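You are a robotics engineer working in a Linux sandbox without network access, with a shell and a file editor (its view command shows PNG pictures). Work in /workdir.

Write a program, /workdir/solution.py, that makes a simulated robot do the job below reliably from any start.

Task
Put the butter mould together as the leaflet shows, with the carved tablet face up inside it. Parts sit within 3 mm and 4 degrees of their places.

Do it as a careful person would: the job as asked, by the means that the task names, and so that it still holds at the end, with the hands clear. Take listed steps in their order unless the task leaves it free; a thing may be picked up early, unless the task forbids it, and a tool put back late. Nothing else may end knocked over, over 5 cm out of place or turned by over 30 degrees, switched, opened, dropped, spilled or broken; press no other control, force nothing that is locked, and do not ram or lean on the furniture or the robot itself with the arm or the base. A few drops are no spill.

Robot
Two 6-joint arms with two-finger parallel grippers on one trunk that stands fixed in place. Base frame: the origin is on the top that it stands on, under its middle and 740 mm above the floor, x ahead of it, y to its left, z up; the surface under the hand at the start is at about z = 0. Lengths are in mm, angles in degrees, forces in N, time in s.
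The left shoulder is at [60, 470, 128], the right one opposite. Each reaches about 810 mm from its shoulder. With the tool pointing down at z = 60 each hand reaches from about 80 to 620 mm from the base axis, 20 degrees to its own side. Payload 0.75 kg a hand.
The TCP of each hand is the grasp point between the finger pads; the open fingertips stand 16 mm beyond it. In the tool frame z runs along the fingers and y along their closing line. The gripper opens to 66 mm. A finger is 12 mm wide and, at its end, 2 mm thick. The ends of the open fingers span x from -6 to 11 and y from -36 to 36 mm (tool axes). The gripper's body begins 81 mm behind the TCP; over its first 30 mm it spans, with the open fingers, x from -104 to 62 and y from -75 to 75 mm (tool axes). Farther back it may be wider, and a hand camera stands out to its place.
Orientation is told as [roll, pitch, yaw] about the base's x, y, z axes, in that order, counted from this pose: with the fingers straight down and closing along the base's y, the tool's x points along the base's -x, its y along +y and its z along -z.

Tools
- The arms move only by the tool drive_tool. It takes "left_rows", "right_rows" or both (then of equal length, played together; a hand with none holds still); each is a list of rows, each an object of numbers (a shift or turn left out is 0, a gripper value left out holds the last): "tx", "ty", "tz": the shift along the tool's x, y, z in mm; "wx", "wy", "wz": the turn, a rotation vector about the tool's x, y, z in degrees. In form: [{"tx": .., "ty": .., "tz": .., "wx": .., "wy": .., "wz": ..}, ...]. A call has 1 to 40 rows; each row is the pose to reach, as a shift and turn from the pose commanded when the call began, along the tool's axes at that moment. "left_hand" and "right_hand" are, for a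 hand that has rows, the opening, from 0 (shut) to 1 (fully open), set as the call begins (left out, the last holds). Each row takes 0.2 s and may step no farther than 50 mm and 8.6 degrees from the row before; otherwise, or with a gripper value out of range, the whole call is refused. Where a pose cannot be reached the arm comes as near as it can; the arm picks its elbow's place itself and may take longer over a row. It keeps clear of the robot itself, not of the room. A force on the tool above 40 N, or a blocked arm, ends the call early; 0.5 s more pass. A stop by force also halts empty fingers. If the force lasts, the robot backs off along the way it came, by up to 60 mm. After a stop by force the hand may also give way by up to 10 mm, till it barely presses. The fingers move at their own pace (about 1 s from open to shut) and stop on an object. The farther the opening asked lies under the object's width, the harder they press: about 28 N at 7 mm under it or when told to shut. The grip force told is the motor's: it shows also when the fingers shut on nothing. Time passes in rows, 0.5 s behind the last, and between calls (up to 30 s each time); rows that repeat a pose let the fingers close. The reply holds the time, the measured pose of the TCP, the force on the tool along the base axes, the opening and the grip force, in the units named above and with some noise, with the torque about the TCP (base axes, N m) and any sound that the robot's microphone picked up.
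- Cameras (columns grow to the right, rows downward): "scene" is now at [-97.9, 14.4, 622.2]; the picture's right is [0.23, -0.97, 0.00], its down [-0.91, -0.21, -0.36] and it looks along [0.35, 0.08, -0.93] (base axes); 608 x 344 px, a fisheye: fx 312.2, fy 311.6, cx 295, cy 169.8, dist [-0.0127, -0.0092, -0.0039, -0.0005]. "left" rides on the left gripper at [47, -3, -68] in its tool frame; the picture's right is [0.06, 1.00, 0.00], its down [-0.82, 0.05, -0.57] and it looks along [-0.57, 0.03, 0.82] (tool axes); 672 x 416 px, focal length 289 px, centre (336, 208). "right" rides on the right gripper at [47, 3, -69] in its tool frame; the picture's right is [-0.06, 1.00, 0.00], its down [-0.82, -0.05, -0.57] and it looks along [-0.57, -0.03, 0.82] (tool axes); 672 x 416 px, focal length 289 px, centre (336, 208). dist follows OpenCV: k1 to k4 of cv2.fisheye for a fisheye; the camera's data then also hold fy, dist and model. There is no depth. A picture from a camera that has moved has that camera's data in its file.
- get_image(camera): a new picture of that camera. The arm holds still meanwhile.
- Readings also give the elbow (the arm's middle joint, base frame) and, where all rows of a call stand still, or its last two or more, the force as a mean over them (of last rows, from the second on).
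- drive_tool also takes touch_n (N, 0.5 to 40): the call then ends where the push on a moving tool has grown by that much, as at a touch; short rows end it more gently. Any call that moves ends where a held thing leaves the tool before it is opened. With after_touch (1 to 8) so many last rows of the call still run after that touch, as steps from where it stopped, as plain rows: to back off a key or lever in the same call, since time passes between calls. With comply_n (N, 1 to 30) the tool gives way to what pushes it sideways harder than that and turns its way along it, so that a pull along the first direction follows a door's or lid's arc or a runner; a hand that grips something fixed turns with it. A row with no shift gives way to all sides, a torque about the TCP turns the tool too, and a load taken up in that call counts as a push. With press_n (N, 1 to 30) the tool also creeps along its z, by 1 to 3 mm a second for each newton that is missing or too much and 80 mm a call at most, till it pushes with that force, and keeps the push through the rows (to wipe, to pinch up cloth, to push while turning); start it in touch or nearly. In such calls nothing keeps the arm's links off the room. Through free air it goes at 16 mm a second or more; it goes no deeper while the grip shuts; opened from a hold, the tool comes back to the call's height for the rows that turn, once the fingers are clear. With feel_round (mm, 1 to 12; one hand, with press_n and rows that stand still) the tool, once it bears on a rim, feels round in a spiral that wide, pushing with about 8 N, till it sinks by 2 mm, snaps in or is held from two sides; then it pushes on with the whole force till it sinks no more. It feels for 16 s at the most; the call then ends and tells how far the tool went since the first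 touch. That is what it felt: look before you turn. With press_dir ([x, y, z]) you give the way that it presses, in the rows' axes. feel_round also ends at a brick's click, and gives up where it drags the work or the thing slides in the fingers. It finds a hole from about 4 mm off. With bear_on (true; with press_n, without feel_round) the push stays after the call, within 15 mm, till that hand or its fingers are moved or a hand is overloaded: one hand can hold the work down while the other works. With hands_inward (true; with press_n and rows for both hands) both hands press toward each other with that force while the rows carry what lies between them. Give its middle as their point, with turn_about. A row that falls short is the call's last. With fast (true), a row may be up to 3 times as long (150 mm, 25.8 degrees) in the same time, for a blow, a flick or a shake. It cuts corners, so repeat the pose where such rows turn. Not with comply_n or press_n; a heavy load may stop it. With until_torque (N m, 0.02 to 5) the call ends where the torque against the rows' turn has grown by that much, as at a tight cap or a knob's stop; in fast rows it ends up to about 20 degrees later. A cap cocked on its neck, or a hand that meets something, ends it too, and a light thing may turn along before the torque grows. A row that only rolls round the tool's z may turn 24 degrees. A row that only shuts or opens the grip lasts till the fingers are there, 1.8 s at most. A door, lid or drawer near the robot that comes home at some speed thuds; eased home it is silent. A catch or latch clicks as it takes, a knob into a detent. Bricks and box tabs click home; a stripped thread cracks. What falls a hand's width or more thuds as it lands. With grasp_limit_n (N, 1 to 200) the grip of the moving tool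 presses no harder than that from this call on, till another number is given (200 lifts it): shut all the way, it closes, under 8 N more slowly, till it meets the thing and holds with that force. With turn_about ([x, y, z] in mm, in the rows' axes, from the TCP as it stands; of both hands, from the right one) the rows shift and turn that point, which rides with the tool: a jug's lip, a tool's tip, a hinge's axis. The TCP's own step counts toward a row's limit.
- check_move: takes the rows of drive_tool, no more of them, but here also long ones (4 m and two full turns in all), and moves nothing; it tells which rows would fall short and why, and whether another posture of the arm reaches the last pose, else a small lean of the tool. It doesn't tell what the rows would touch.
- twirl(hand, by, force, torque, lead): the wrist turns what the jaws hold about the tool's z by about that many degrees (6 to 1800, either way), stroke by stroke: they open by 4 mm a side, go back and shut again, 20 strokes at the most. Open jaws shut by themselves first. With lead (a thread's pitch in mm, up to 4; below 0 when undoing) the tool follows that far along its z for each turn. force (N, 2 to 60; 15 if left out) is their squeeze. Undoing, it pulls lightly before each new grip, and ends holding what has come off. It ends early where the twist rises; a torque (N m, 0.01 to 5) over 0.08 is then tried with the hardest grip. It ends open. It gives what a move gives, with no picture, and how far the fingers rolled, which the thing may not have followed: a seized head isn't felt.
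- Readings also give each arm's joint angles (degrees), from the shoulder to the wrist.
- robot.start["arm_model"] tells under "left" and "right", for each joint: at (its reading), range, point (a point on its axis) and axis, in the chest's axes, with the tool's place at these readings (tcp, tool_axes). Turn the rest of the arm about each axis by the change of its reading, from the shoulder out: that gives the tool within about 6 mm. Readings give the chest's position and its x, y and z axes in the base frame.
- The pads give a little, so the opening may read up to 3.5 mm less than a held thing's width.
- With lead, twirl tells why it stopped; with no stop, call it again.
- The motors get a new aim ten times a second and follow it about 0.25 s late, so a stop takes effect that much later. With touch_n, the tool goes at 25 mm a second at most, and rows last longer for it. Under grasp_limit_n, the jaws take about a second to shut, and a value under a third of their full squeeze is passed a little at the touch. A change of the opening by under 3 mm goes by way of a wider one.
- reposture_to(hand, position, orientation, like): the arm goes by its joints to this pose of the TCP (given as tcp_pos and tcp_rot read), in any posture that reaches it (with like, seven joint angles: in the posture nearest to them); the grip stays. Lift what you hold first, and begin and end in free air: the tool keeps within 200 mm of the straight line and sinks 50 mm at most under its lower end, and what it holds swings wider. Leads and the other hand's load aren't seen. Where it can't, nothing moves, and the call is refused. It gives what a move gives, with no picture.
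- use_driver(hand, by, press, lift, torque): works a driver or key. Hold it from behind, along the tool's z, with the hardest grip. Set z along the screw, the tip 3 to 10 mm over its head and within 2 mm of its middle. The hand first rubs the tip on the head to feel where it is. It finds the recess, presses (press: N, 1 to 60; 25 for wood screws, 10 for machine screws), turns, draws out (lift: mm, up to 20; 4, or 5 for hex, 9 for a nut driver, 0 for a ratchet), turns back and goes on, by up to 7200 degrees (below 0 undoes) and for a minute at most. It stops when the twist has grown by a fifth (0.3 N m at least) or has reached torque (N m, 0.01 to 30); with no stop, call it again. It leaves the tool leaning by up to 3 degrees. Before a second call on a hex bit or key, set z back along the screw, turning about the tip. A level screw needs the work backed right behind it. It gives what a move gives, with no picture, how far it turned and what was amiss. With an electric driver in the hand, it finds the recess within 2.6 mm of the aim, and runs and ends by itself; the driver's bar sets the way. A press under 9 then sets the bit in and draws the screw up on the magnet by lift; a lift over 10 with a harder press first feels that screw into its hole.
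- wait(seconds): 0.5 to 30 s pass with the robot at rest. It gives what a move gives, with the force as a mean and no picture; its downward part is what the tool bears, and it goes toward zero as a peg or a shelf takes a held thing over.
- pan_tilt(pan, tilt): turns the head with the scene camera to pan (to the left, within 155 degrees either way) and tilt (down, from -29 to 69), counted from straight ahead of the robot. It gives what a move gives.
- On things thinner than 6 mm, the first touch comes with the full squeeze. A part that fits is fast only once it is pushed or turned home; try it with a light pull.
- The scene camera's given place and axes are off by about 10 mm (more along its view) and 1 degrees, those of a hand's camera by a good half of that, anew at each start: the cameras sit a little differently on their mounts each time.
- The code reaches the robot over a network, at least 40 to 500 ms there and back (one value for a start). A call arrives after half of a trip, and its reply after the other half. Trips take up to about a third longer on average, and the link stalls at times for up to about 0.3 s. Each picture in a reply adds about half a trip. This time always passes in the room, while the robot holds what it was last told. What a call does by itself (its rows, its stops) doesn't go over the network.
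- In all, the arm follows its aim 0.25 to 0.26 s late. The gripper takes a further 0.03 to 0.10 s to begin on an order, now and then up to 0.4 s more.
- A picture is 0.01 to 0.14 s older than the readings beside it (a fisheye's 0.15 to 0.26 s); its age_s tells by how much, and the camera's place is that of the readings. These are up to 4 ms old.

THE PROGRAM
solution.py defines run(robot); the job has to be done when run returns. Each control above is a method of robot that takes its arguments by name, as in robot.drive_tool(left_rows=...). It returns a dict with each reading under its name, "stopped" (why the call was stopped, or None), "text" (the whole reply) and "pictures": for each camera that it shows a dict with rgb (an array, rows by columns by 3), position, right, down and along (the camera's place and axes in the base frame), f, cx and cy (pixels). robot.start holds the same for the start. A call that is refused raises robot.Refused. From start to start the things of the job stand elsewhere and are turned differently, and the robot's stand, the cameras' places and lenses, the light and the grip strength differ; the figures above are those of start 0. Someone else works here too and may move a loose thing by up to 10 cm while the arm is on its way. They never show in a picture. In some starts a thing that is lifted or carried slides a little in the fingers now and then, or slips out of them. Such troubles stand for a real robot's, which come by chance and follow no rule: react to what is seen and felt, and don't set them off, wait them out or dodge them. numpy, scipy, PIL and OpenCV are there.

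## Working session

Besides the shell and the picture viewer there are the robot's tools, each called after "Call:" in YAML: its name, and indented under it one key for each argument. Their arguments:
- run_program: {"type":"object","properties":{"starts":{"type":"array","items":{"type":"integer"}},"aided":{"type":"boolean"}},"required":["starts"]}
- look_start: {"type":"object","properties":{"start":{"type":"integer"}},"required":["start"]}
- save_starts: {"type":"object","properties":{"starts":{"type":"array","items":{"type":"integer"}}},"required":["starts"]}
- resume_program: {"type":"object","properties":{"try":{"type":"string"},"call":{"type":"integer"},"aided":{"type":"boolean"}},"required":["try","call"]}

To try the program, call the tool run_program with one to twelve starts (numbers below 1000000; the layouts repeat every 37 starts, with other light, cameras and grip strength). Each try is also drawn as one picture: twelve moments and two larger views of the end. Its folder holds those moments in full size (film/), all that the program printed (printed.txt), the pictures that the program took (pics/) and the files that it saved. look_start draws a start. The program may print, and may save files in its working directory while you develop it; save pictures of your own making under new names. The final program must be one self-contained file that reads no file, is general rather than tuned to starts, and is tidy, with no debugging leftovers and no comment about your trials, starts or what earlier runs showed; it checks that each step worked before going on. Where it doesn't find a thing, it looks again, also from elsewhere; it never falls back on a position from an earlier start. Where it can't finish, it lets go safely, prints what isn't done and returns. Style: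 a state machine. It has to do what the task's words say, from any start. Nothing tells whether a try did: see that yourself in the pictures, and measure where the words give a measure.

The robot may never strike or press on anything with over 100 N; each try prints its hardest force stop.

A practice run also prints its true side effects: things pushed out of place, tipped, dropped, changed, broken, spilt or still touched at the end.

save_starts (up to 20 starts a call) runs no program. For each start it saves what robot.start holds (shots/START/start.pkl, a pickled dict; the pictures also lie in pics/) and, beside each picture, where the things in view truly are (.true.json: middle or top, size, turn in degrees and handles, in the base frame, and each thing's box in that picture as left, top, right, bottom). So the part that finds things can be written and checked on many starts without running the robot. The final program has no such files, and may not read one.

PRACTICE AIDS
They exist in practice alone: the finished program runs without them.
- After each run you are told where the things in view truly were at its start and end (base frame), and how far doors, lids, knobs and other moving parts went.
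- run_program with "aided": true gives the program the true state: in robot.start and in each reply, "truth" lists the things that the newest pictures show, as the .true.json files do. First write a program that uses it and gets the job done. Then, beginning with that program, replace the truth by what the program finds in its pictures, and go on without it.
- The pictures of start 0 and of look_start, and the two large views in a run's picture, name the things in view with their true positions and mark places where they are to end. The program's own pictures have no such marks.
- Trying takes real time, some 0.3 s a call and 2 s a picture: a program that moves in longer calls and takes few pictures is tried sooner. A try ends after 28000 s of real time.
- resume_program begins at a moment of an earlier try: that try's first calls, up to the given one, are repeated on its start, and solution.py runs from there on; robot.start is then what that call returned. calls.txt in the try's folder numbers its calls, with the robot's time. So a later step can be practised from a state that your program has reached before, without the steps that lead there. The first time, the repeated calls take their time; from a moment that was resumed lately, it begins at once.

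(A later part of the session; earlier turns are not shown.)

Call:
run_program:
  starts: [108,109,110,111,112,113,114,115,116,117,118,119]
  aided: true

```text
start 108: the program ran to its end; ended at 1288 s after 575 calls; force stops 0; side effects: none; picture: runs/031_start108/film.png
truly, at the start (base frame, mm): butter mould base middle [295.0, 79.0, 14.0], turned 142.0 degrees; carved tablet middle [167.0, -115.0, 9.0], turned -127.0 degrees; grooved side middle [219.0, 328.0, 38.0], turned -65.0 degrees; end board middle [416.0, 429.0, 34.0], turned -85.0 degrees; wooden clamp middle [441.0, -210.0, 23.0], turned -136.0 degrees; grooved side middle [269.0, 352.0, 38.0], turned -65.0 degrees; end board middle [424.0, 333.0, 34.0], turned -85.0 degrees; wooden clamp middle [299.0, -415.0, 23.0], turned 109.0 degrees; butter rammer middle [379.0, -106.0, 32.0], turned -4.0 degrees; side holder middle [244.0, 340.0, 8.0], turned -65.0 degrees; end holder middle [420.0, 381.0, 8.0], turned -85.0 degrees; leaflet middle [595.0, 89.0, 133.0], turned -83.0 degrees
truly, at the end (base frame, mm): butter mould base middle [211.0, 24.0, 14.0], turned 151.0 degrees; grooved side middle [228.0, 53.0, 51.0], turned 151.0 degrees; end board middle [164.0, 50.0, 55.0], turned -119.0 degrees; wooden clamp middle [147.0, 60.0, 76.0], turned -29.0 degrees; grooved side middle [196.0, -5.0, 51.0], turned -29.0 degrees; wooden clamp middle [277.0, -12.0, 76.0], turned 151.0 degrees; butter rammer middle [211.0, 23.0, 97.0], turned -29.0 degrees; end holder middle [421.0, 381.0, 8.0], turned -85.0 degrees; side holder middle [243.0, 341.0, 8.0], turned -65.0 degrees
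159s CARRY side the side slipped from the fingers
168s DROPPED side from 72: [177, 257, 7] tilt 90 z [0, 14] lost 1
636s CARRY end the end slipped from the fingers
646s DROPPED end from 116: [434, 223, 28] tilt 180 z [0, 56] lost 1
886s CARRY clamp the clamp slipped from the fingers
895s DROPPED clamp from 133: [282, -121, 22] tilt 90 z [0, 43] lost 1
The butter mould is together.
cpu 210 real 2334

start 109: the program ran to its end; ended at 1089 s after 531 calls; force stops 0; side effects: none; picture: runs/031_start109/film.png
truly, at the start (base frame, mm): butter mould base middle [319.0, 54.0, 14.0], turned 69.0 degrees; carved tablet middle [223.0, -174.0, 9.0], turned 127.0 degrees; grooved side middle [255.0, 348.0, 38.0], turned -94.0 degrees; end board middle [390.0, 368.0, 34.0], turned -90.0 degrees; wooden clamp middle [265.0, -329.0, 23.0], turned -95.0 degrees; grooved side middle [311.0, 345.0, 38.0], turned -94.0 degrees; end board middle [390.0, 272.0, 34.0], turned -90.0 degrees; wooden clamp middle [402.0, -337.0, 23.0], turned -41.0 degrees; butter rammer middle [456.0, -141.0, 32.0], turned -159.0 degrees; leaflet middle [533.0, 145.0, 133.0], turned -90.0 degrees; end holder middle [390.0, 320.0, 8.0], turned -90.0 degrees; side holder middle [283.0, 346.0, 8.0], turned -94.0 degrees
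truly, at the end (base frame, mm): butter mould base middle [218.0, 19.0, 14.0], turned 15.0 degrees; carved tablet middle [218.0, 19.0, 30.0], turned -165.0 degrees; grooved side middle [255.0, 348.0, 38.0], turned -94.0 degrees; end board middle [390.0, 368.0, 34.0], turned -90.0 degrees; wooden clamp middle [265.0, -329.0, 23.0], turned -95.0 degrees; grooved side middle [335.0, 322.0, 23.0], turned -98.0 degrees; end board middle [390.0, 272.0, 34.0], turned -90.0 degrees; wooden clamp middle [402.0, -337.0, 23.0], turned -41.0 degrees; butter rammer middle [456.0, -141.0, 32.0], turned -159.0 degrees; side holder middle [283.0, 346.0, 8.0], turned -94.0 degrees; end holder middle [390.0, 320.0, 8.0], turned -90.0 degrees
94s CARRY tablet the tablet slipped from the fingers
102s DROPPED tablet from 59: [216, -151, 9] tilt 0 z [0, 18] lost 1
224s CARRY side the side slipped from the fingers
233s DROPPED side from 113: [335, 322, 23] tilt 90 z [16, 30] lost 2
454s SEARCH side not found: end, end
637s SEARCH side not found: end, end
834s SEARCH side not found: end, end
1089s SEARCH side not found: end, end
Not in place: side, side, end, end, clamp, clamp, rammer (not found: end, end).
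cpu 369 real 2017

start 110: the program ran to its end; ended at 695 s after 357 calls; force stops 0; side effects: none; picture: runs/031_start110/film.png
truly, at the start (base frame, mm): butter mould base middle [184.0, -162.0, 14.0], turned -67.0 degrees; carved tablet middle [186.0, -650.0, 9.0], turned -154.0 degrees; grooved side middle [156.0, 154.0, 38.0], turned -117.0 degrees; end board middle [339.0, 141.0, 34.0], turned -54.0 degrees; wooden clamp middle [469.0, -521.0, 23.0], turned 19.0 degrees; grooved side middle [206.0, 129.0, 38.0], turned -117.0 degrees; end board middle [396.0, 64.0, 34.0], turned -54.0 degrees; wooden clamp middle [183.0, -382.0, 23.0], turned -169.0 degrees; butter rammer middle [324.0, -389.0, 32.0], turned 102.0 degrees
truly, at the end (base frame, mm): butter mould base middle [242.0, -45.0, 14.0], turned -135.0 degrees; carved tablet middle [242.0, -45.0, 30.0], turned 45.0 degrees; grooved side middle [265.0, -69.0, 51.0], turned 45.0 degrees; end board middle [203.0, -83.0, 55.0], turned -46.0 degrees; wooden clamp middle [43.0, -85.0, 23.0], turned -90.0 degrees; grooved side middle [219.0, -22.0, 51.0], turned -135.0 degrees; end board middle [280.0, -7.0, 55.0], turned -45.0 degrees; wooden clamp middle [183.0, -382.0, 23.0], turned -169.0 degrees; butter rammer middle [324.0, -389.0, 32.0], turned 102.0 degrees
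439s CARRY clamp the clamp slipped from the fingers
447s DROPPED clamp from 115: [251, -247, 7] tilt 90 z [0, 14] lost 1
576s GRASP clamp the fingers did not get round the clamp
606s GRASP clamp the fingers did not get round the clamp
635s GRASP clamp the fingers did not get round the clamp
667s GRASP clamp the right arm did not follow
672s SURVEY clamp the right arm did not follow
676s SURVEY clamp it found no way there; nothing moved
681s SURVEY clamp it found no way there; nothing moved
685s SURVEY clamp it found no way there; nothing moved
689s SURVEY clamp it found no way there; nothing moved
Not in place: clamp, clamp, rammer (it found no way there; nothing moved).
cpu 98 real 1380

start 111: the program ran to its end; ended at 767 s after 283 calls; force stops 0; side effects: none; picture: runs/031_start111/film.png
truly, at the start (base frame, mm): butter mould base middle [297.0, 110.0, 14.0], turned -104.0 degrees; carved tablet middle [380.0, -364.0, 9.0], turned 150.0 degrees; grooved side middle [114.0, 252.0, 38.0], turned -90.0 degrees; end board middle [452.0, 433.0, 34.0], turned -127.0 degrees; wooden clamp middle [141.0, 74.0, 23.0], turned 169.0 degrees; grooved side middle [170.0, 252.0, 38.0], turned -90.0 degrees; end board middle [395.0, 356.0, 34.0], turned -127.0 degrees; wooden clamp middle [201.0, -287.0, 23.0], turned -108.0 degrees; butter rammer middle [206.0, -155.0, 32.0], turned 164.0 degrees; side holder middle [142.0, 252.0, 8.0], turned -90.0 degrees; end holder middle [423.0, 394.0, 8.0], turned -127.0 degrees
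truly, at the end (base frame, mm): butter mould base middle [259.0, 16.0, 14.0], turned -107.0 degrees; carved tablet middle [259.0, 16.0, 30.0], turned -107.0 degrees; grooved side middle [106.0, 253.0, 38.0], turned -89.0 degrees; end board middle [452.0, 433.0, 34.0], turned -127.0 degrees; wooden clamp middle [141.0, 74.0, 23.0], turned 169.0 degrees; grooved side middle [148.0, 231.0, 30.0], turned -90.0 degrees; end board middle [395.0, 356.0, 34.0], turned -127.0 degrees; wooden clamp middle [201.0, -287.0, 23.0], turned -108.0 degrees; butter rammer middle [206.0, -155.0, 32.0], turned 164.0 degrees; end holder middle [423.0, 394.0, 8.0], turned -127.0 degrees; side holder middle [141.0, 253.0, 8.0], turned -89.0 degrees
90s GRASP tablet the tablet is not where it was seen
196s CARRY side the side slipped from the fingers
206s DROPPED side from 71: [148, 231, 30] tilt 72 z [11, 49] lost 1
752s CHOOSE side there is no way to lift the side
752s CHOOSE side there is no way to lift the side
752s CHOOSE side there is no way to lift the side
752s CHOOSE side there is no way to lift the side
752s CHOOSE side there is no way to lift the side
Not in place: side, side, end, end, clamp, clamp, rammer (there is no way to lift the side).
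cpu 211 real 1435

start 112: the program ran to its end; ended at 1215 s after 578 calls; force stops 0; side effects: none; picture: runs/031_start112/film.png
truly, at the start (base frame, mm): butter mould base middle [214.0, 55.0, 14.0], turned -51.0 degrees; carved tablet middle [307.0, -358.0, 9.0], turned -112.0 degrees; grooved side middle [155.0, 311.0, 38.0], turned -95.0 degrees; end board middle [310.0, 417.0, 34.0], turned -79.0 degrees; wooden clamp middle [177.0, -126.0, 23.0], turned -88.0 degrees; grooved side middle [211.0, 306.0, 38.0], turned -95.0 degrees; end board middle [329.0, 323.0, 34.0], turned -79.0 degrees; wooden clamp middle [269.0, -173.0, 23.0], turned -104.0 degrees; butter rammer middle [187.0, -300.0, 32.0], turned -81.0 degrees; end holder middle [319.0, 370.0, 8.0], turned -79.0 degrees; side holder middle [183.0, 309.0, 8.0], turned -95.0 degrees; leaflet middle [523.0, -6.0, 133.0], turned -98.0 degrees
truly, at the end (base frame, mm): butter mould base middle [205.0, 1.0, 14.0], turned -17.0 degrees; carved tablet middle [205.0, 1.0, 30.0], turned -17.0 degrees; grooved side middle [214.0, 33.0, 51.0], turned 163.0 degrees; end board middle [256.0, -15.0, 55.0], turned -107.0 degrees; wooden clamp middle [133.0, 22.0, 76.0], turned -17.0 degrees; grooved side middle [195.0, -31.0, 51.0], turned -17.0 degrees; end board middle [152.0, 16.0, 55.0], turned -107.0 degrees; wooden clamp middle [275.0, -20.0, 76.0], turned -17.0 degrees; butter rammer middle [204.0, 0.0, 97.0], turned -17.0 degrees; end holder middle [320.0, 371.0, 8.0], turned -79.0 degrees; side holder middle [183.0, 309.0, 8.0], turned -95.0 degrees
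174s CARRY side the side slipped from the fingers
182s DROPPED side from 71: [244, 165, 7] tilt 90 z [0, 14] lost 1
401s CARRY side the side slipped from the fingers
645s CARRY end the end slipped from the fingers
654s DROPPED end from 115: [308, 212, 30] tilt 90 z [0, 61] lost 1
933s CARRY clamp the clamp slipped from the fingers
1079s CARRY rammer the rammer slipped from the fingers
1088s DROPPED rammer from 122: [89, -210, 32] tilt 0 z [0, 64] lost 1
The butter mould is together.
cpu 188 real 2256

start 113: the program ran to its end; ended at 1058 s after 474 calls; force stops 0; side effects: none; picture: runs/031_start113/film.png
truly, at the start (base frame, mm): butter mould base middle [294.0, 122.0, 14.0], turned 110.0 degrees; carved tablet middle [208.0, -69.0, 9.0], turned -32.0 degrees; grooved side middle [233.0, 386.0, 38.0], turned -77.0 degrees; end board middle [439.0, 357.0, 34.0], turned -95.0 degrees; wooden clamp middle [106.0, -180.0, 23.0], turned 161.0 degrees; grooved side middle [288.0, 399.0, 38.0], turned -77.0 degrees; end board middle [431.0, 261.0, 34.0], turned -95.0 degrees; wooden clamp middle [231.0, -239.0, 23.0], turned 14.0 degrees; butter rammer middle [401.0, -56.0, 32.0], turned -3.0 degrees; side holder middle [261.0, 392.0, 8.0], turned -77.0 degrees; end holder middle [435.0, 309.0, 8.0], turned -95.0 degrees; leaflet middle [616.0, 196.0, 133.0], turned -82.0 degrees
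truly, at the end (base frame, mm): butter mould base middle [219.0, 63.0, 14.0], turned 150.0 degrees; grooved side middle [203.0, 35.0, 51.0], turned -30.0 degrees; end board middle [172.0, 90.0, 55.0], turned -121.0 degrees; wooden clamp middle [283.0, 26.0, 76.0], turned 150.0 degrees; grooved side middle [236.0, 92.0, 51.0], turned 150.0 degrees; end board middle [266.0, 36.0, 55.0], turned -121.0 degrees; wooden clamp middle [155.0, 101.0, 76.0], turned 150.0 degrees; butter rammer middle [218.0, 64.0, 97.0], turned -31.0 degrees; side holder middle [260.0, 392.0, 8.0], turned -77.0 degrees; end holder middle [434.0, 309.0, 8.0], turned -95.0 degrees
103s CARRY tablet the tablet slipped from the fingers
113s DROPPED tablet from 45: [203, -66, 9] tilt 0 z [0, 18] lost 1
298s CARRY side the side slipped from the fingers
306s DROPPED side from 111: [239, 188, 7] tilt 90 z [0, 14] lost 1
729s CARRY end the end slipped from the fingers
737s DROPPED end from 116: [325, 243, 28] tilt 0 z [0, 56] lost 1
The butter mould is together.
cpu 154 real 2052

start 114: the program ran to its end; ended at 1162 s after 479 calls; force stops 0; side effects: none; picture: runs/031_start114/film.png
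truly, at the start (base frame, mm): butter mould base middle [136.0, -249.0, 14.0], turned 88.0 degrees; carved tablet middle [139.0, 35.0, 9.0], turned 135.0 degrees; grooved side middle [174.0, 230.0, 38.0], turned -74.0 degrees; end board middle [340.0, 238.0, 34.0], turned -55.0 degrees; wooden clamp middle [296.0, -275.0, 23.0], turned 86.0 degrees; grooved side middle [227.0, 246.0, 38.0], turned -74.0 degrees; end board middle [395.0, 159.0, 34.0], turned -55.0 degrees; wooden clamp middle [216.0, -476.0, 23.0], turned 16.0 degrees; butter rammer middle [309.0, -138.0, 32.0], turned -11.0 degrees; end holder middle [368.0, 198.0, 8.0], turned -55.0 degrees; leaflet middle [598.0, -103.0, 133.0], turned -91.0 degrees; side holder middle [200.0, 238.0, 8.0], turned -74.0 degrees
truly, at the end (base frame, mm): butter mould base middle [331.0, 1.0, 14.0], turned 165.0 degrees; carved tablet middle [331.0, 1.0, 30.0], turned -15.0 degrees; grooved side middle [322.0, -31.0, 51.0], turned -15.0 degrees; end board middle [279.0, 16.0, 55.0], turned -105.0 degrees; wooden clamp middle [260.0, 20.0, 76.0], turned 165.0 degrees; grooved side middle [340.0, 33.0, 51.0], turned 165.0 degrees; end board middle [383.0, -13.0, 55.0], turned -105.0 degrees; wooden clamp middle [403.0, -19.0, 76.0], turned -15.0 degrees; butter rammer middle [332.0, 0.0, 97.0], turned -15.0 degrees; side holder middle [199.0, 240.0, 8.0], turned -74.0 degrees
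272s CARRY side the side slipped from the fingers
633s CARRY clamp the clamp slipped from the fingers
642s DROPPED clamp from 117: [157, -158, 7] tilt 90 z [0, 14] lost 1
712s GRASP clamp the fingers did not get round the clamp
1054s CARRY rammer the rammer slipped from the fingers
1068s DROPPED rammer from 102: [289, -132, 32] tilt 0 z [0, 64] lost 1
The butter mould is together.
cpu 144 real 2080

start 115: the program ran to its end; ended at 1532 s after 700 calls; force stops 0; side effects: none; picture: runs/031_start115/film.png
truly, at the start (base frame, mm): butter mould base middle [352.0, 36.0, 14.0], turned -177.0 degrees; carved tablet middle [151.0, 27.0, 9.0], turned 129.0 degrees; grooved side middle [234.0, 275.0, 38.0], turned -80.0 degrees; end board middle [430.0, 381.0, 34.0], turned -115.0 degrees; wooden clamp middle [476.0, -225.0, 23.0], turned -5.0 degrees; grooved side middle [289.0, 285.0, 38.0], turned -80.0 degrees; end board middle [389.0, 294.0, 34.0], turned -115.0 degrees; wooden clamp middle [305.0, -120.0, 23.0], turned -123.0 degrees; butter rammer middle [201.0, -245.0, 32.0], turned 133.0 degrees; side holder middle [262.0, 280.0, 8.0], turned -80.0 degrees; end holder middle [409.0, 337.0, 8.0], turned -115.0 degrees; leaflet middle [619.0, 146.0, 133.0], turned -81.0 degrees
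truly, at the end (base frame, mm): butter mould base middle [362.0, 7.0, 14.0], turned 173.0 degrees; carved tablet middle [362.0, 7.0, 30.0], turned 172.0 degrees; grooved side middle [358.0, -26.0, 51.0], turned -7.0 degrees; end board middle [447.0, 6.0, 32.0], turned 76.0 degrees; wooden clamp middle [476.0, -225.0, 23.0], turned -5.0 degrees; grooved side middle [120.0, -14.0, 32.0], turned 91.0 degrees; end board middle [271.0, 24.0, 32.0], turned 83.0 degrees; wooden clamp middle [305.0, -120.0, 23.0], turned -123.0 degrees; butter rammer middle [201.0, -245.0, 32.0], turned 133.0 degrees; end holder middle [409.0, 337.0, 8.0], turned -115.0 degrees; side holder middle [261.0, 281.0, 8.0], turned -80.0 degrees
256s CARRY end the end slipped from the fingers
265s DROPPED end from 115: [346, 202, 28] tilt 180 z [0, 56] lost 1
422s CARRY end the end slipped from the fingers
431s DROPPED end from 116: [298, 31, 55] tilt 180 z [27, 83] lost 1
623s INSPECT end there is no way to lift the end
659s DRAG end the end is not where it was seen
776s DRAG end the end is not where it was seen
985s CHECK end the side does not sit right
1030s CHECK side the side does not sit right
1076s CHECK side the side does not sit right
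1162s lift out side
1229s lift out side
1288s lift out side
1353s lift out side
1455s AIM side the side is not where it was seen
1465s CHOOSE side the side is not where it was seen
1474s CARRY side the base is not where it was seen
1483s CHOOSE side the side is not where it was seen
1483s CHOOSE side the side is not where it was seen
1483s CHOOSE side the side is not where it was seen
Not in place: side, end, clamp, clamp, rammer (the side is not where it was seen).
cpu 332 real 3274

start 116: the program ran to its end; ended at 994 s after 501 calls; force stops 0; side effects: none; picture: runs/031_start116/film.png
truly, at the start (base frame, mm): butter mould base middle [214.0, 5.0, 14.0], turned -146.0 degrees; carved tablet middle [332.0, -366.0, 9.0], turned 57.0 degrees; grooved side middle [150.0, 254.0, 38.0], turned -79.0 degrees; end board middle [320.0, 300.0, 34.0], turned -74.0 degrees; wooden clamp middle [219.0, -348.0, 23.0], turned -60.0 degrees; grooved side middle [205.0, 265.0, 38.0], turned -79.0 degrees; end board middle [346.0, 207.0, 34.0], turned -74.0 degrees; wooden clamp middle [285.0, -478.0, 23.0], turned -109.0 degrees; butter rammer middle [403.0, -213.0, 32.0], turned -71.0 degrees; end holder middle [333.0, 253.0, 8.0], turned -74.0 degrees; leaflet middle [558.0, 140.0, 133.0], turned -99.0 degrees; side holder middle [178.0, 260.0, 8.0], turned -79.0 degrees
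truly, at the end (base frame, mm): butter mould base middle [212.0, 2.0, 14.0], turned -147.0 degrees; carved tablet middle [212.0, 3.0, 30.0], turned 33.0 degrees; grooved side middle [230.0, -25.0, 51.0], turned 33.0 degrees; end board middle [257.0, 32.0, 55.0], turned -57.0 degrees; wooden clamp middle [150.0, -38.0, 76.0], turned 33.0 degrees; grooved side middle [194.0, 30.0, 51.0], turned -147.0 degrees; end board middle [163.0, -28.0, 57.0], turned -39.0 degrees; wooden clamp middle [274.0, 43.0, 76.0], turned -147.0 degrees; butter rammer middle [56.0, -118.0, 32.0], turned -136.0 degrees; end holder middle [332.0, 254.0, 8.0], turned -74.0 degrees; side holder middle [177.0, 261.0, 8.0], turned -79.0 degrees
55s CARRY tablet the tablet slipped from the fingers
64s DROPPED tablet from 81: [255, -120, 9] tilt 0 z [0, 18] lost 1
318s CARRY end the end slipped from the fingers
327s DROPPED end from 95: [342, 219, 40] tilt 14 z [6, 75] lost 1
492s CHECK end the side does not sit right
779s CARRY rammer the rammer slipped from the fingers
787s DROPPED rammer from 122: [397, -213, 32] tilt 0 z [0, 64] lost 1
888s CHECK rammer the rammer does not sit right
923s lift out rammer
930s CARRY rammer the rammer is not where it was seen
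940s CHOOSE rammer the rammer is not where it was seen
940s CHOOSE rammer the rammer is not where it was seen
940s CHOOSE rammer the rammer is not where it was seen
940s CHOOSE rammer the rammer is not where it was seen
940s CHOOSE rammer the rammer is not where it was seen
Not in place: rammer (the rammer is not where it was seen).
cpu 148 real 2103

start 117: the program ran to its end; ended at 908 s after 414 calls; force stops 0; side effects: none; picture: runs/031_start117/film.png
truly, at the start (base frame, mm): butter mould base middle [221.0, -11.0, 14.0], turned -115.0 degrees; carved tablet middle [189.0, -218.0, 9.0], turned 2.0 degrees; grooved side middle [189.0, 309.0, 38.0], turned -101.0 degrees; end board middle [426.0, 347.0, 34.0], turned -99.0 degrees; wooden clamp middle [296.0, -351.0, 23.0], turned 63.0 degrees; grooved side middle [244.0, 298.0, 38.0], turned -101.0 degrees; end board middle [411.0, 252.0, 34.0], turned -99.0 degrees; wooden clamp middle [344.0, -480.0, 23.0], turned -10.0 degrees; butter rammer middle [410.0, -31.0, 32.0], turned 145.0 degrees; end holder middle [418.0, 300.0, 8.0], turned -99.0 degrees; side holder middle [216.0, 304.0, 8.0], turned -101.0 degrees; leaflet middle [618.0, 101.0, 133.0], turned -89.0 degrees
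truly, at the end (base frame, mm): butter mould base middle [222.0, -14.0, 14.0], turned -116.0 degrees; carved tablet middle [222.0, -14.0, 30.0], turned 64.0 degrees; grooved side middle [251.0, -29.0, 51.0], turned 64.0 degrees; end board middle [198.0, -64.0, 55.0], turned -26.0 degrees; wooden clamp middle [254.0, 52.0, 76.0], turned 64.0 degrees; grooved side middle [192.0, 0.0, 51.0], turned -116.0 degrees; end board middle [245.0, 34.0, 55.0], turned 154.0 degrees; wooden clamp middle [190.0, -81.0, 76.0], turned 64.0 degrees; butter rammer middle [222.0, -14.0, 97.0], turned -116.0 degrees; side holder middle [214.0, 305.0, 8.0], turned -101.0 degrees; end holder middle [419.0, 300.0, 8.0], turned -99.0 degrees
57s CARRY tablet the tablet slipped from the fingers
66s DROPPED tablet from 61: [191, -197, 9] tilt 0 z [0, 18] lost 1
348s CARRY end the end slipped from the fingers
356s DROPPED end from 116: [342, 315, 5] tilt 90 z [0, 10] lost 1
803s CARRY rammer the rammer slipped from the fingers
812s DROPPED rammer from 137: [382, -46, 32] tilt 0 z [0, 64] lost 1
The butter mould is together.
cpu 117 real 1772

start 118: the program ran to its end; ended at 254 s after 119 calls; force stops 0; side effects: none; picture: runs/031_start118/film.png
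truly, at the start (base frame, mm): butter mould base middle [226.0, -44.0, 14.0], turned -145.0 degrees; carved tablet middle [225.0, -429.0, 9.0], turned -91.0 degrees; grooved side middle [151.0, 226.0, 38.0], turned -87.0 degrees; end board middle [402.0, 296.0, 34.0], turned -89.0 degrees; wooden clamp middle [376.0, -499.0, 23.0], turned -28.0 degrees; grooved side middle [207.0, 229.0, 38.0], turned -87.0 degrees; end board middle [405.0, 200.0, 34.0], turned -89.0 degrees; wooden clamp middle [319.0, -241.0, 23.0], turned 99.0 degrees; butter rammer middle [457.0, -302.0, 32.0], turned -99.0 degrees; side holder middle [179.0, 228.0, 8.0], turned -87.0 degrees; end holder middle [404.0, 248.0, 8.0], turned -89.0 degrees; leaflet middle [591.0, 10.0, 133.0], turned -96.0 degrees
truly, at the end (base frame, mm): butter mould base middle [226.0, -44.0, 14.0], turned -145.0 degrees; carved tablet middle [225.0, -429.0, 9.0], turned -91.0 degrees; grooved side middle [151.0, 226.0, 38.0], turned -87.0 degrees; end board middle [402.0, 296.0, 34.0], turned -89.0 degrees; wooden clamp middle [376.0, -499.0, 23.0], turned -28.0 degrees; grooved side middle [207.0, 229.0, 38.0], turned -87.0 degrees; end board middle [405.0, 200.0, 34.0], turned -89.0 degrees; wooden clamp middle [319.0, -241.0, 23.0], turned 99.0 degrees; butter rammer middle [457.0, -302.0, 32.0], turned -99.0 degrees; end holder middle [404.0, 248.0, 8.0], turned -89.0 degrees; side holder middle [179.0, 228.0, 8.0], turned -87.0 degrees
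47s GRASP tablet the fingers did not get round the tablet
76s GRASP tablet the fingers did not get round the tablet
104s GRASP tablet the fingers did not get round the tablet
132s GRASP tablet the fingers did not get round the tablet
169s GRASP tablet the fingers did not get round the tablet
204s GRASP tablet the fingers did not get round the tablet
239s GRASP tablet the right arm did not follow
245s SURVEY tablet the right arm did not follow
252s SURVEY tablet the right arm did not follow
Not in place: tablet, side, side, end, end, clamp, clamp, rammer (the right arm did not follow).
cpu 39 real 529

start 119: the program ran to its end; ended at 933 s after 452 calls; force stops 0; side effects: none; picture: runs/031_start119/film.png
truly, at the start (base frame, mm): butter mould base middle [160.0, -140.0, 14.0], turned -113.0 degrees; carved tablet middle [162.0, 82.0, 9.0], turned -105.0 degrees; grooved side middle [266.0, 308.0, 38.0], turned -88.0 degrees; end board middle [460.0, 246.0, 34.0], turned -93.0 degrees; wooden clamp middle [412.0, -57.0, 23.0], turned 151.0 degrees; grooved side middle [322.0, 310.0, 38.0], turned -88.0 degrees; end board middle [455.0, 150.0, 34.0], turned -93.0 degrees; wooden clamp middle [258.0, -539.0, 23.0], turned -14.0 degrees; butter rammer middle [383.0, -426.0, 32.0], turned 75.0 degrees; end holder middle [457.0, 198.0, 8.0], turned -93.0 degrees; side holder middle [294.0, 309.0, 8.0], turned -88.0 degrees; leaflet middle [632.0, -11.0, 133.0], turned -86.0 degrees
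truly, at the end (base frame, mm): butter mould base middle [255.0, -37.0, 14.0], turned -121.0 degrees; grooved side middle [226.0, -20.0, 51.0], turned -121.0 degrees; wooden clamp middle [293.0, 26.0, 76.0], turned -121.0 degrees; grooved side middle [283.0, -54.0, 51.0], turned 59.0 degrees; end board middle [227.0, -84.0, 55.0], turned -31.0 degrees; wooden clamp middle [217.0, -101.0, 76.0], turned -121.0 degrees; butter rammer middle [256.0, -37.0, 97.0], turned 59.0 degrees; side holder middle [293.0, 310.0, 8.0], turned -88.0 degrees
96s CARRY tablet the tablet slipped from the fingers
107s DROPPED tablet from 59: [221, 6, 36] tilt 0 z [27, 45] lost 1
490s CARRY clamp the clamp slipped from the fingers
500s DROPPED clamp from 116: [200, -164, 7] tilt 90 z [0, 14] lost 1
846s CARRY rammer the rammer slipped from the fingers
853s DROPPED rammer from 122: [347, -380, 32] tilt 0 z [0, 64] lost 1
The butter mould is together.
cpu 140 real 1795
```

```bash
cd /workdir; cat dev/lg.sh; head -60 runs/031_start118/dev.txt | cut -c1-220
```

```text
#!/bin/bash
# lg.sh RUN START FROM TO [p: with pictures] [n: with moves]
awk -v a=${3:-0} -v b=${4:-99999} '{t=substr($0,2,5)+0; if($0!~/^\[/ || (t>=a&&t<=b)) print}' /workdir/runs/$1_start$2/dev.txt | { [[ $5 == *n* ]] && cat || grep -v "^\[ *[0-9]*\]     n"; } | { [[ $5 == *p* ]] && cat || grep -v "  pic \|  HEAD "; } | sed 's/  */ /g' | cut -c1-${W:-230}
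[    4] PREPARE call 4
[    4]   HEAD 1 call 5 (0.6s) base:435/0.97 sh:237/0.80 eh:132/0.87 ramm:101/0.80 tabl:77/0.88 clam:83/0.90 clam:86/0.83 side:134/0.81 side:131/0.86 end:48/0.94 end:45/0.70
[   28]   mounts [ 50.9   0.3 -64.5] [ 35.    8.4 -64. ]
[   28] SURVEY call 19
[   28]   HEAD 2 call 20 (0.2s) base:435/0.96 sh:237/0.79 eh:132/0.88 ramm:101/0.81 tabl:78/0.81 clam:83/0.89 clam:86/0.83 side:135/0.81 side:131/0.87 end:48/0.97 end:45/0.76
[   28] CHOOSE call 20
[   28]   plan right tablet cost 3.6 grasp [ 12.  -0.  25.  25.  -0. 178.] at [ 224. -432.    0.] seat [  0.   0.  21.   0.   0. 180.]
[   28] INSPECT call 20 right tablet w 16.2
[   38]   pic 3 call 22 (0.4s) *tabl:159/0.98 clam:33/1.00 [ 0.4 -9.8  1.1 -1.9  1.4  2.8]
[   38]   plan right tablet cost 3.6 grasp [ 12.  -0.  25.  25.  -0. 178.] at [ 223. -429.   -0.] seat [  0.   0.  21.   0.   0. 180.]
[   38] GRASP call 22 right tablet w 65.9
[   45]   pic 4 call 25 (0.2s) *tabl:157/1.00 [-0.3 -0.2  0.7  0.  -0.2 -0.2]
[   47] RECOVER call 26 right tablet w 65.9 Trouble('the fingers did not get round the tablet')
[   47] RETREAT call 26 right tablet w 65.9
[   52] SURVEY call 29
[   58]   HEAD 5 call 31 (0.2s) base:435/0.96 sh:237/0.79 eh:132/0.91 ramm:101/0.82 tabl:77/0.75 clam:83/0.88 clam:86/0.83 side:135/0.82 side:131/0.85 end:48/0.94 end:44/0.76
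[   58] CHOOSE call 31
[   58]   plan right tablet cost 3.6 grasp [ 12.  -0.  25.  25.  -0. 178.] at [ 223. -430.   -0.] seat [  0.   0.  21.   0.   0. 180.]
[   58] INSPECT call 31 right tablet w 65.9
[   67]   pic 6 call 33 (0.2s) *tabl:157/1.00 clam:24/0.96 [ 0.1  0.3 -0.2  0.1  0.1  0. ]
[   67]   plan right tablet cost 3.6 grasp [ 12.  -0.  25.  25.  -0. 178.] at [ 224. -430.   -0.] seat [  0.   0.  21.   0.   0. 180.]
[   67] GRASP call 33 right tablet w 65.9
[   73]   pic 7 call 36 (0.2s) *tabl:155/1.00 [-0.1  0.1  0.3 -0.  -0.1 -0. ]
[   76] RECOVER call 37 right tablet w 65.9 Trouble('the fingers did not get round the tablet')
[   76] RETREAT call 37 right tablet w 65.9
[   80] SURVEY call 40
[   86]   HEAD 8 call 42 (0.2s) base:435/0.96 sh:237/0.79 eh:133/0.90 ramm:101/0.82 tabl:77/0.75 clam:83/0.89 clam:86/0.83 side:134/0.82 side:131/0.86 end:48/0.94 end:44/0.75
[   86] CHOOSE call 42
[   86]   plan right tablet cost 3.6 grasp [ 12.  -0.  25.  25.  -0. 178.] at [ 223. -431.   -0.] seat [  0.   0.  21.   0.   0. 180.]
[   86] INSPECT call 42 right tablet w 65.9
[   95]   pic 9 call 44 (0.2s) *tabl:157/1.00 clam:24/0.92 [ 0.1  0.  -0.   0.   0.1  0. ]
[   95]   plan right tablet cost 3.6 grasp [ 12.  -0.  25.  25.  -0. 178.] at [ 224. -431.   -0.] seat [  0.   0.  21.   0.   0. 180.]
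[   95] GRASP call 44 right tablet w 65.9
[  102]   pic 10 call 47 (0.2s) *tabl:155/1.00 [-0.1  0.1  0.1  0.  -0.  -0. ]
[  104] RECOVER call 48 right tablet w 65.9 Trouble('the fingers did not get round the tablet')
[  104] RETREAT call 48 right tablet w 65.9
[  109] SURVEY call 51
[  114]   HEAD 11 call 53 (0.2s) base:435/0.97 sh:237/0.78 eh:133/0.91 ramm:101/0.79 tabl:77/0.73 clam:83/0.88 clam:86/0.83 side:134/0.82 side:131/0.86 end:48/0.94 end:44/0.76
[  114] CHOOSE call 53
[  114]   plan right tablet cost 3.7 grasp [ 12.  -0.  25.  25.  -0. 178.] at [ 223. -431.   -0.] seat [  0.   0.  21.   0.   0. 180.]
[  114] INSPECT call 53 right tablet w 65.9
[  123]   pic 12 call 55 (0.2s) *tabl:157/1.00 clam:24/0.91 [ 0.1 -0.2  0.1 -0.1  0.1  0.1]
[  123]   plan right tablet cost 3.7 grasp [ 12.  -0.  25.  25.  -0. 178.] at [ 224. -431.   -0.] seat [  0.   0.  21.   0.   0. 180.]
[  123] GRASP call 55 right tablet w 65.9
[  130]   pic 13 call 58 (0.2s) *tabl:153/1.00 [ 0.2  0.2  0.   0.  -0.1 -0. ]
[  132] RECOVER call 59 right tablet w 65.9 Trouble('the fingers did not get round the tablet')
[  132] RETREAT call 59 right tablet w 65.9
[  137] SURVEY call 62
[  142]   HEAD 14 call 64 (0.2s) base:435/0.96 sh:237/0.79 eh:133/0.91 ramm:101/0.81 tabl:77/0.81 clam:83/0.90 clam:86/0.83 side:134/0.83 side:131/0.88 end:48/0.94 end:44/0.75
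[  142] CHOOSE call 64
[  142]   plan right tablet cost 3.7 grasp [ 12.  -0.  25.  25.  -0. 178.] at [ 224. -431.   -0.] seat [  0.   0.  21.   0.   0. 180.]
[  142] INSPECT call 64 right tablet w 65.9
[  152]   pic 15 call 66 (0.2s) *tabl:159/1.00 clam:34/0.97 [-0.1  0.1  0.2  0.   0.1  0. ]
[  152]   plan right tablet cost 3.7 grasp [ 12.  -0.  25.  25.  -0. 178.] at [ 224. -431.   -0.] seat [  0.   0.  21.   0.   0. 180.]
[  152] GRASP call 66 right tablet w 65.9
[  158]   pic 16 call 69 (0.2s) *tabl:151/1.00 [ 0.  -0.2  0.1 -0.  -0.  -0. ]
[  162]   pic 17 call 71 (0.1s) *tabl:153/1.00 [-0.   0.2 -0.1  0.  -0.  -0. ]
[  167]   pic 18 call 73 (0.1s) *tabl:154/0.99 [ 0.1 -0.1 -0.1 -0.  -0.  -0. ]
[  169] RECOVER call 74 right tablet w 65.9 Trouble('the fingers did not get round the tablet')
[  169] RETREAT call 74 right tablet w 65.9
```

```bash
cd /workdir; python3 - <<'EOF'
import pickle,numpy as np
np.set_printoptions(linewidth=200,suppress=True,precision=1)
for run,lo,hi in(('031_start118',25,60),('031_start118',225,250),('031_start110',560,580),('031_start110',650,675)):
    print(run)
    for r in pickle.load(open(f'runs/{run}/rec.pkl','rb')):
        if lo<r['clock']<hi: print(f"{r['clock']:.0f}",r['side'][0],r['state'],len(r['cmd']),'aim',r['aim'],'cmd',r['cmd'][-1],'q',r['q'],'F',r['force'],'b',r['bias'])
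EOF
```

```text
031_start118
27 r prepare 2 aim [-25.  -18.6 104.5   0.   94.1 -25. ] cmd [-25.2 -18.8 103.7   0.3  93.6 -25.3] q [-25.3 -18.6 104.4   0.5  93.6 -25.2] F [-1.6  1.  -0.4] b [0. 0. 0. 0. 0. 0.]
28 r prepare 1 aim [-25.  -18.6 104.5   0.   94.1 -25. ] cmd [-25.2 -18.8 103.7   0.3  93.6 -25.3] q [-25.3 -18.6 104.3   0.5  93.6 -25.2] F [-1.2  0.4 -0.7] b [0. 0. 0. 0. 0. 0.]
38 r inspect 21 aim [ 41.8 -21.4 133.9 -11.9  78.8 136.5] cmd [ 42.  -21.5 134.  -12.2  78.4 136.8] q [ 41.9 -21.8 133.9 -11.9  78.6 136.2] F [0.  0.6 1.4] b [0. 0. 0. 0. 0. 0.]
41 r grasp 4 aim [ 35.2 -20.  145.8 -17.1  63.8 132.1] cmd [ 35.  -20.1 146.  -17.5  63.3 132.4] q [ 35.2 -20.6 146.  -17.4  63.5 132.8] F [-0.1  0.3  1.6] b [0. 0. 0. 0. 0. 0.]
45 r grasp 14 aim [ 35.2 -16.7 147.9 -17.9  58.6 133.7] cmd [ 35.2 -16.8 148.1 -17.9  58.1 133.7] q [ 35.1 -16.8 148.  -17.7  58.2 133.5] F [ 0.6 -0.1  1.4] b [0. 0. 0. 0. 0. 0.]
47 r grasp 14 aim [ 34.7 -13.2 149.7 -18.7  53.4 135.2] cmd [ 34.8 -13.3 149.7 -18.7  53.1 135.3] q [ 34.7 -13.9 149.4 -18.8  53.9 134.8] F [0.3 1.1 2.3] b [ 0.   0.  -0.1 -0.1  0.2  0.1]
48 r retreat 2 aim [ 34.7 -13.2 149.7 -18.7  53.4 135.2] cmd [ 34.8 -13.3 149.7 -18.7  53.1 135.3] q [ 34.7 -14.  149.5 -18.8  53.8 134.8] F [ 1.  -0.4  1.5] b [ 0.1  0.5  0.1  0.  -0.1  0.4]
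50 r retreat 1 aim [ 34.7 -13.2 149.7 -18.7  53.4 135.2] cmd [ 34.8 -13.3 149.7 -18.7  53.1 135.3] q [ 34.7 -14.  149.6 -18.9  53.8 134.8] F [ 0.1 -0.3  1.1] b [ 0.1  0.5  0.1  0.  -0.1  0.4]
52 r retreat 9 aim [ 34.7 -21.6 144.9 -17.   65.6 131. ] cmd [ 34.8 -22.  144.1 -16.6  65.9 131.1] q [ 34.8 -21.4 144.8 -16.8  66.2 131. ] F [ 0.  -0.2 -2.6] b [ 0.1  0.5  0.1  0.  -0.1  0.4]
58 r survey 22 aim [-23.7 -18.6 104.6  -2.2  93.3 -25.3] cmd [-23.8 -18.3 103.8  -1.8  93.6 -25.2] q [-23.7 -18.3 104.1  -1.8  93.7 -25.3] F [-2.   1.  -2.6] b [ 0.1  0.5  0.1  0.  -0.1  0.4]
031_start118
226 r grasp 5 aim [ 35.  -20.  145.7 -17.1  64.  132. ] cmd [ 34.9 -14.  149.5 -18.5  56.4 136.4] q [ 35.3 -22.1 143.1 -17.8  70.7 131.9] F [0.1 1.  1.7] b [ 0.1  6.1  3.7 -1.1 -7.1  4. ]
230 r grasp 14 aim [ 34.9 -16.7 147.8 -17.9  58.7 133.6] cmd [ 35.  -10.7 151.6 -18.9  51.2 137.7] q [ 35.1 -20.  145.7 -18.   66.4 132.7] F [ 1.2 -1.7  0.6] b [ 0.1  6.1  3.7 -1.1 -7.1  4. ]
234 r grasp 14 aim [ 35.  -16.7 147.8 -17.8  58.7 133.6] cmd [ 35.  -10.2 152.2 -18.8  50.6 138.3] q [ 34.8 -19.7 146.5 -17.5  65.9 133.1] F [1.3 0.4 1.4] b [-0.   6.7  4.3 -1.  -7.7  4.6]
236 r grasp 14 aim [ 34.9 -16.7 147.8 -17.8  58.7 133.6] cmd [ 35.   -9.6 152.8 -18.9  50.  138.6] q [ 35.3 -19.8 146.4 -17.7  68.8 134. ] F [ 4.3  2.9 -2.9] b [ 0.1  7.3  4.9 -1.2 -8.3  4.9]
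239 r grasp 14 aim [ 35.3 -19.9 146.4 -17.8  68.9 134.1] cmd [ 34.8  -5.2 155.2 -20.   44.  140.2] q [ 35.3 -19.9 146.4 -17.8  68.9 134. ] F [1.8 0.2 1.9] b [-0.1  7.9  5.5 -1.2 -8.9  4.7]
240 r retreat 2 aim [ 35.3 -19.9 146.4 -17.8  68.9 134.1] cmd [ 35.3 -19.9 146.4 -17.8  68.9 134.1] q [ 35.3 -19.9 146.4 -17.8  68.9 134.1] F [1.1 0.5 3.5] b [-0.1  7.9  5.5 -1.2 -8.9  4.7]
241 r retreat 1 aim [ 35.3 -19.9 146.4 -17.8  68.9 134.1] cmd [ 35.3 -19.9 146.4 -17.8  68.9 134.1] q [ 35.3 -19.9 146.4 -17.8  68.9 134.1] F [1.9 1.4 2.2] b [-0.1  7.9  5.5 -1.2 -8.9  4.7]
242 r retreat 9 aim [ 35.4 -25.7 140.8 -17.   79.9 131. ] cmd [ 35.3 -18.6 145.4 -17.8  71.5 135.4] q [ 35.3 -19.9 146.4 -17.8  68.9 134. ] F [0.8 1.  3.2] b [-0.1  7.9  5.5 -1.2 -8.9  4.7]
243 r retreat 17 aim [ 35.4 -29.2 134.1 -16.8  89.9 128.5] cmd [ 35.3 -22.1 138.7 -17.6  81.4 132.9] q [ 35.3 -19.9 146.4 -17.8  68.9 134. ] F [2.5 0.7 1.9] b [-0.1  7.9  5.5 -1.2 -8.9  4.7]
245 r survey 23 aim [ 35.3 -19.9 146.5 -17.8  68.7 134. ] cmd [-24.  -11.1 109.3  -2.9  83.9 -21.1] q [ 35.3 -19.9 146.5 -17.8  68.7 134. ] F [ 1.2 -0.3  2. ] b [-0.1  7.9  5.5 -1.2 -8.9  4.7]
247 r retreat 2 aim [ 35.3 -19.9 146.5 -17.8  68.7 134. ] cmd [ 35.3 -19.9 146.5 -17.8  68.7 134. ] q [ 35.2 -19.9 146.4 -17.8  68.8 133.9] F [1.8 0.1 2.8] b [-0.1  7.9  5.5 -1.2 -8.9  4.7]
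248 r retreat 1 aim [ 35.3 -19.9 146.5 -17.8  68.7 134. ] cmd [ 35.3 -19.9 146.5 -17.8  68.7 134. ] q [ 35.2 -19.8 146.4 -17.8  68.7 133.9] F [1.5 0.4 2.2] b [-0.1  7.9  5.5 -1.2 -8.9  4.7]
249 r retreat 9 aim [ 35.3 -25.7 140.8 -17.   79.8 130.8] cmd [ 34.9 -18.5 145.5 -17.8  71.3 135.2] q [ 35.2 -19.8 146.4 -17.8  68.7 133.9] F [0.3 0.2 3.5] b [-0.1  7.9  5.5 -1.2 -8.9  4.7]
250 r retreat 16 aim [ 35.3 -29.2 134.2 -16.7  89.7 128.3] cmd [ 35.  -22.1 138.8 -17.6  81.3 132.7] q [ 35.3 -19.7 146.4 -17.8  68.7 134. ] F [0.7 0.1 2.8] b [-0.1  7.9  5.5 -1.2 -8.9  4.7]
031_start110
561 l survey 31 aim [ 27.8 -18.2 104.2  -5.6  93.7  25.9] cmd [ 27.9 -18.4 103.4  -6.   93.6  25.6] q [ 27.8 -18.3 104.2  -5.9  93.7  25.8] F [-3.1 -1.6 -1.4] b [-0.1 -0.   0.1 -0.1  0.3 -0.1]
568 r inspect 20 aim [ 42.9 -39.  136.1 -14.1  90.7 -53.1] cmd [ 42.9 -39.1 136.4 -13.7  90.2 -52.5] q [ 42.5 -39.3 135.5 -13.7  91.1 -53.4] F [0.5 0.4 2.2] b [ 0.2 -0.1  0.1  0.1 -0.   0.3]
571 r grasp 7 aim [ 53.9 -27.  144.9 -12.5  72.7 -37.9] cmd [ 53.9 -27.2 145.1 -12.8  72.2 -37.3] q [ 52.2 -27.5 144.7 -12.6  72.5 -39.1] F [-0.6  0.   1.7] b [ 0.2 -0.1  0.1  0.1 -0.   0.3]
574 r grasp 14 aim [ 53.9 -24.3 147.4 -12.9  67.6 -36.8] cmd [ 54.1 -24.5 147.6 -12.8  67.1 -36.4] q [ 53.7 -24.6 147.6 -12.9  67.1 -36.6] F [1.3 1.  1.5] b [ 0.2 -0.1  0.1  0.1 -0.   0.3]
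576 r grasp 14 aim [ 54.2 -20.2 149.8 -13.7  61.5 -35.1] cmd [ 54.5 -20.3 149.8 -13.6  61.3 -34.9] q [ 53.4 -21.9 148.9 -13.8  63.6 -36.2] F [-0.1  1.3  2.3] b [ 0.3  0.  -0.1  0.1  0.3  0.2]
577 r retreat 2 aim [ 54.2 -20.2 149.8 -13.7  61.5 -35.1] cmd [ 54.5 -20.3 149.8 -13.6  61.3 -34.9] q [ 53.4 -21.9 149.  -13.8  63.5 -36.2] F [-0.3  0.1  2. ] b [ 0.7  0.6  0.4  0.1 -0.3  0.8]
578 r retreat 1 aim [ 54.2 -20.2 149.8 -13.7  61.5 -35.1] cmd [ 54.5 -20.3 149.8 -13.6  61.3 -34.9] q [ 53.5 -21.9 149.  -13.8  63.6 -36.1] F [0.3 1.8 1.3] b [ 0.7  0.6  0.4  0.1 -0.3  0.8]
031_start110
651 r inspect 22 aim [ 42.9 -38.7 135.9 -14.1  90.5 -53.2] cmd [ 42.9 -33.6 140.3 -14.8  84.9 -49.8] q [ 43.2 -34.5 129.2 -15.1  97.  -52.9] F [2.4 3.1 1.2] b [ 0.2  5.1  4.3 -1.  -5.1  3.1]
654 r grasp 5 aim [ 54.1 -26.8 144.8 -12.6  72.8 -38. ] cmd [ 54.1 -21.8 149.2 -14.   67.2 -34.6] q [ 53.9 -28.6 139.7 -13.4  82.  -38.4] F [-0.7 -0.2  1.5] b [ 0.2  5.1  4.3 -1.  -5.1  3.1]
657 r grasp 15 aim [ 54.  -24.1 147.3 -13.   67.7 -36.8] cmd [ 54.3 -19.1 151.7 -14.   62.1 -33.7] q [ 53.8 -28.3 143.4 -13.2  78.4 -38.1] F [ 0.3 -0.7  1.3] b [ 0.2  5.1  4.3 -1.  -5.1  3.1]
661 r grasp 14 aim [ 54.3 -24.  147.2 -13.1  67.7 -36.6] cmd [ 54.6 -18.4 152.2 -14.   61.5 -32.9] q [ 54.2 -27.9 144.1 -12.9  77.7 -37. ] F [ 0.2 -0.9  1.4] b [ 0.4  5.7  4.9 -0.9 -5.7  3.7]
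664 r grasp 14 aim [ 54.4 -24.  147.3 -13.1  67.7 -36.4] cmd [ 54.8 -17.8 152.9 -14.1  60.9 -32.5] q [ 54.4 -27.7 144.3 -13.4  78.3 -36.8] F [ 0.5 -1.1  2.2] b [ 0.4  6.3  5.5 -1.  -6.3  3.9]
667 r grasp 15 aim [ 54.6 -27.8 144.5 -13.6  81.6 -35.9] cmd [ 54.9 -13.4 156.  -14.7  54.1 -30.5] q [ 54.6 -27.8 144.5 -13.5  81.6 -35.9] F [0.2 0.1 0.8] b [ 0.4  6.9  6.1 -0.9 -6.9  4.2]
668 r retreat 2 aim [ 54.6 -27.8 144.5 -13.6  81.6 -35.9] cmd [ 54.6 -27.8 144.5 -13.6  81.6 -35.9] q [ 54.6 -27.8 144.5 -13.5  81.6 -35.9] F [0.1 0.3 1. ] b [ 0.4  6.9  6.1 -0.9 -6.9  4.2]
669 r retreat 1 aim [ 54.6 -27.8 144.5 -13.6  81.6 -35.9] cmd [ 54.6 -27.8 144.5 -13.6  81.6 -35.9] q [ 54.6 -27.8 144.6 -13.5  81.6 -35.9] F [-0.8 -0.7  1.1] b [ 0.4  6.9  6.1 -0.9 -6.9  4.2]
669 r retreat 9 aim [ 54.7 -31.9 138.  -13.4  91.9 -38.3] cmd [ 55.1 -25.6 143.2 -13.9  85.5 -34.5] q [ 54.7 -27.8 144.6 -13.5  81.6 -35.8] F [-0.2 -0.5  0.4] b [ 0.4  6.9  6.1 -0.9 -6.9  4.2]
670 r retreat 16 aim [ 54.7 -33.9 130.4 -13.6 101.2 -40.5] cmd [ 55.2 -27.6 135.6 -14.8  94.8 -36.6] q [ 54.6 -27.7 144.6 -13.5  81.6 -35.9] F [-0.3  0.4  0.4] b [ 0.4  6.9  6.1 -0.9 -6.9  4.2]
672 r survey 23 aim [ 54.6 -27.8 144.6 -13.5  81.6 -35.9] cmd [-24.5 -11.4 109.4  -0.7  86.8 -16.7] q [ 54.6 -27.8 144.6 -13.5  81.6 -36. ] F [0.4 0.1 1.1] b [ 0.4  6.9  6.1 -0.9 -6.9  4.2]
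673 r retreat 2 aim [ 54.6 -27.8 144.6 -13.5  81.6 -35.9] cmd [ 54.6 -27.8 144.6 -13.5  81.6 -35.9] q [ 54.6 -27.8 144.7 -13.5  81.5 -36. ] F [0.5 0.7 1.4] b [ 0.4  6.9  6.1 -0.9 -6.9  4.2]
674 r retreat 1 aim [ 54.6 -27.8 144.6 -13.5  81.6 -35.9] cmd [ 54.6 -27.8 144.6 -13.5  81.6 -35.9] q [ 54.6 -27.8 144.7 -13.5  81.5 -36. ] F [0.1 0.6 0.8] b [ 0.4  6.9  6.1 -0.9 -6.9  4.2]
674 r retreat 9 aim [ 54.7 -31.9 138.1 -13.4  92.  -38.4] cmd [ 54.9 -25.6 143.3 -13.9  85.5 -34.5] q [ 54.6 -27.8 144.7 -13.5  81.5 -36. ] F [0.7 0.8 0.7] b [ 0.4  6.9  6.1 -0.9 -6.9  4.2]
```

```bash
cd /workdir; ls runs/031_start118; sed -n '22,30p;96,119p' runs/031_start118/calls.txt | cut -c1-260; python3 - <<'EOF'
import pickle,numpy as np
s=pickle.load(open('shots/0/start.pkl','rb'));print(s.keys());print(s['arm_model']['right'])
EOF
grep -l "short" runs/0[23]*/calls.txt | wc -l
```

```text
calls.txt
dev.txt
film
film.png
ov
pics
printed.txt
rec.pkl
solution.py
st
22 38.5 s get_image
23 40.8 s drive_tool
24 44.6 s drive_tool
25 44.9 s get_image
26 47.2 s drive_tool
27 48.5 s drive_tool
28 49.5 s drive_tool
29 52.2 s drive_tool
30 57.5 s drive_tool
96 224.0 s get_image
97 226.3 s drive_tool
98 230.1 s drive_tool
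99 230.4 s get_image
100 234.4 s drive_tool
101 234.8 s get_image
102 236.2 s drive_tool
103 236.5 s get_image
104 237.8 s drive_tool
105 238.9 s reposture_to
106 240.1 s drive_tool
107 241.1 s drive_tool
108 242.2 s drive_tool
109 243.2 s drive_tool
110 244.4 s drive_tool
111 245.4 s reposture_to
112 246.7 s drive_tool
113 247.8 s drive_tool
114 248.8 s drive_tool
115 249.9 s drive_tool
116 251.0 s drive_tool
117 252.1 s reposture_to
118 253.2 s drive_tool
119 254.2 s reposture_to
dict_keys(['stopped', 'text', 'clock', 'left_tcp_pos', 'left_tcp_rot', 'left_ft_force', 'left_moment', 'left_gripper_width', 'left_grasp_force', 'left_joint angles', 'left_elbow', 'right_tcp_pos', 'right_tcp_rot', 'right_ft_force', 'right_moment', 'right_gripper_width', 'right_grasp_force', 'right_joint angles', 'right_elbow', 'chest position', 'chest axes', 'head pan, tilt', 'pictures', 'arm_model'])
{'at': [64.16, 46.59, 0.0, 18.44, 0.11, 115.78, 64.06], 'range': [[-175.0, 175.0], [-104.0, 70.0], [0.0, 0.0], [2.0, 178.0], [-175.0, 175.0], [-105.0, 126.0], [-175.0, 175.0]], 'point': [[60.0, -470.0, -48.0], [60.0, -470.0, 0.0], [60.0, -470.0, 0.0], [172.8, -237.0, 162.9], [251.9, -73.8, 247.3], [291.4, 7.8, 289.5], [290.6, 6.5, 184.8]], 'axis': [[0.0, 0.0, 1.0], [-0.9, 0.4359, 0.0], [0.0, 0.0, 0.0], [-0.9, 0.4359, 0.0], [0.3951, 0.8159, 0.4221], [-0.9004, 0.4351, 0.0017], [-0.0077, -0.0121, -0.9999]], 'slides': [False, False, False, False, False, False, False], 'tcp': [289.9, 5.3, 89.8], 'tool_axes': [[-1.0, -0.0017, 0.007], [-0.0017, 0.9999, -0.0121], [-0.0069, -0.0121, -0.9999]]}
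0
```

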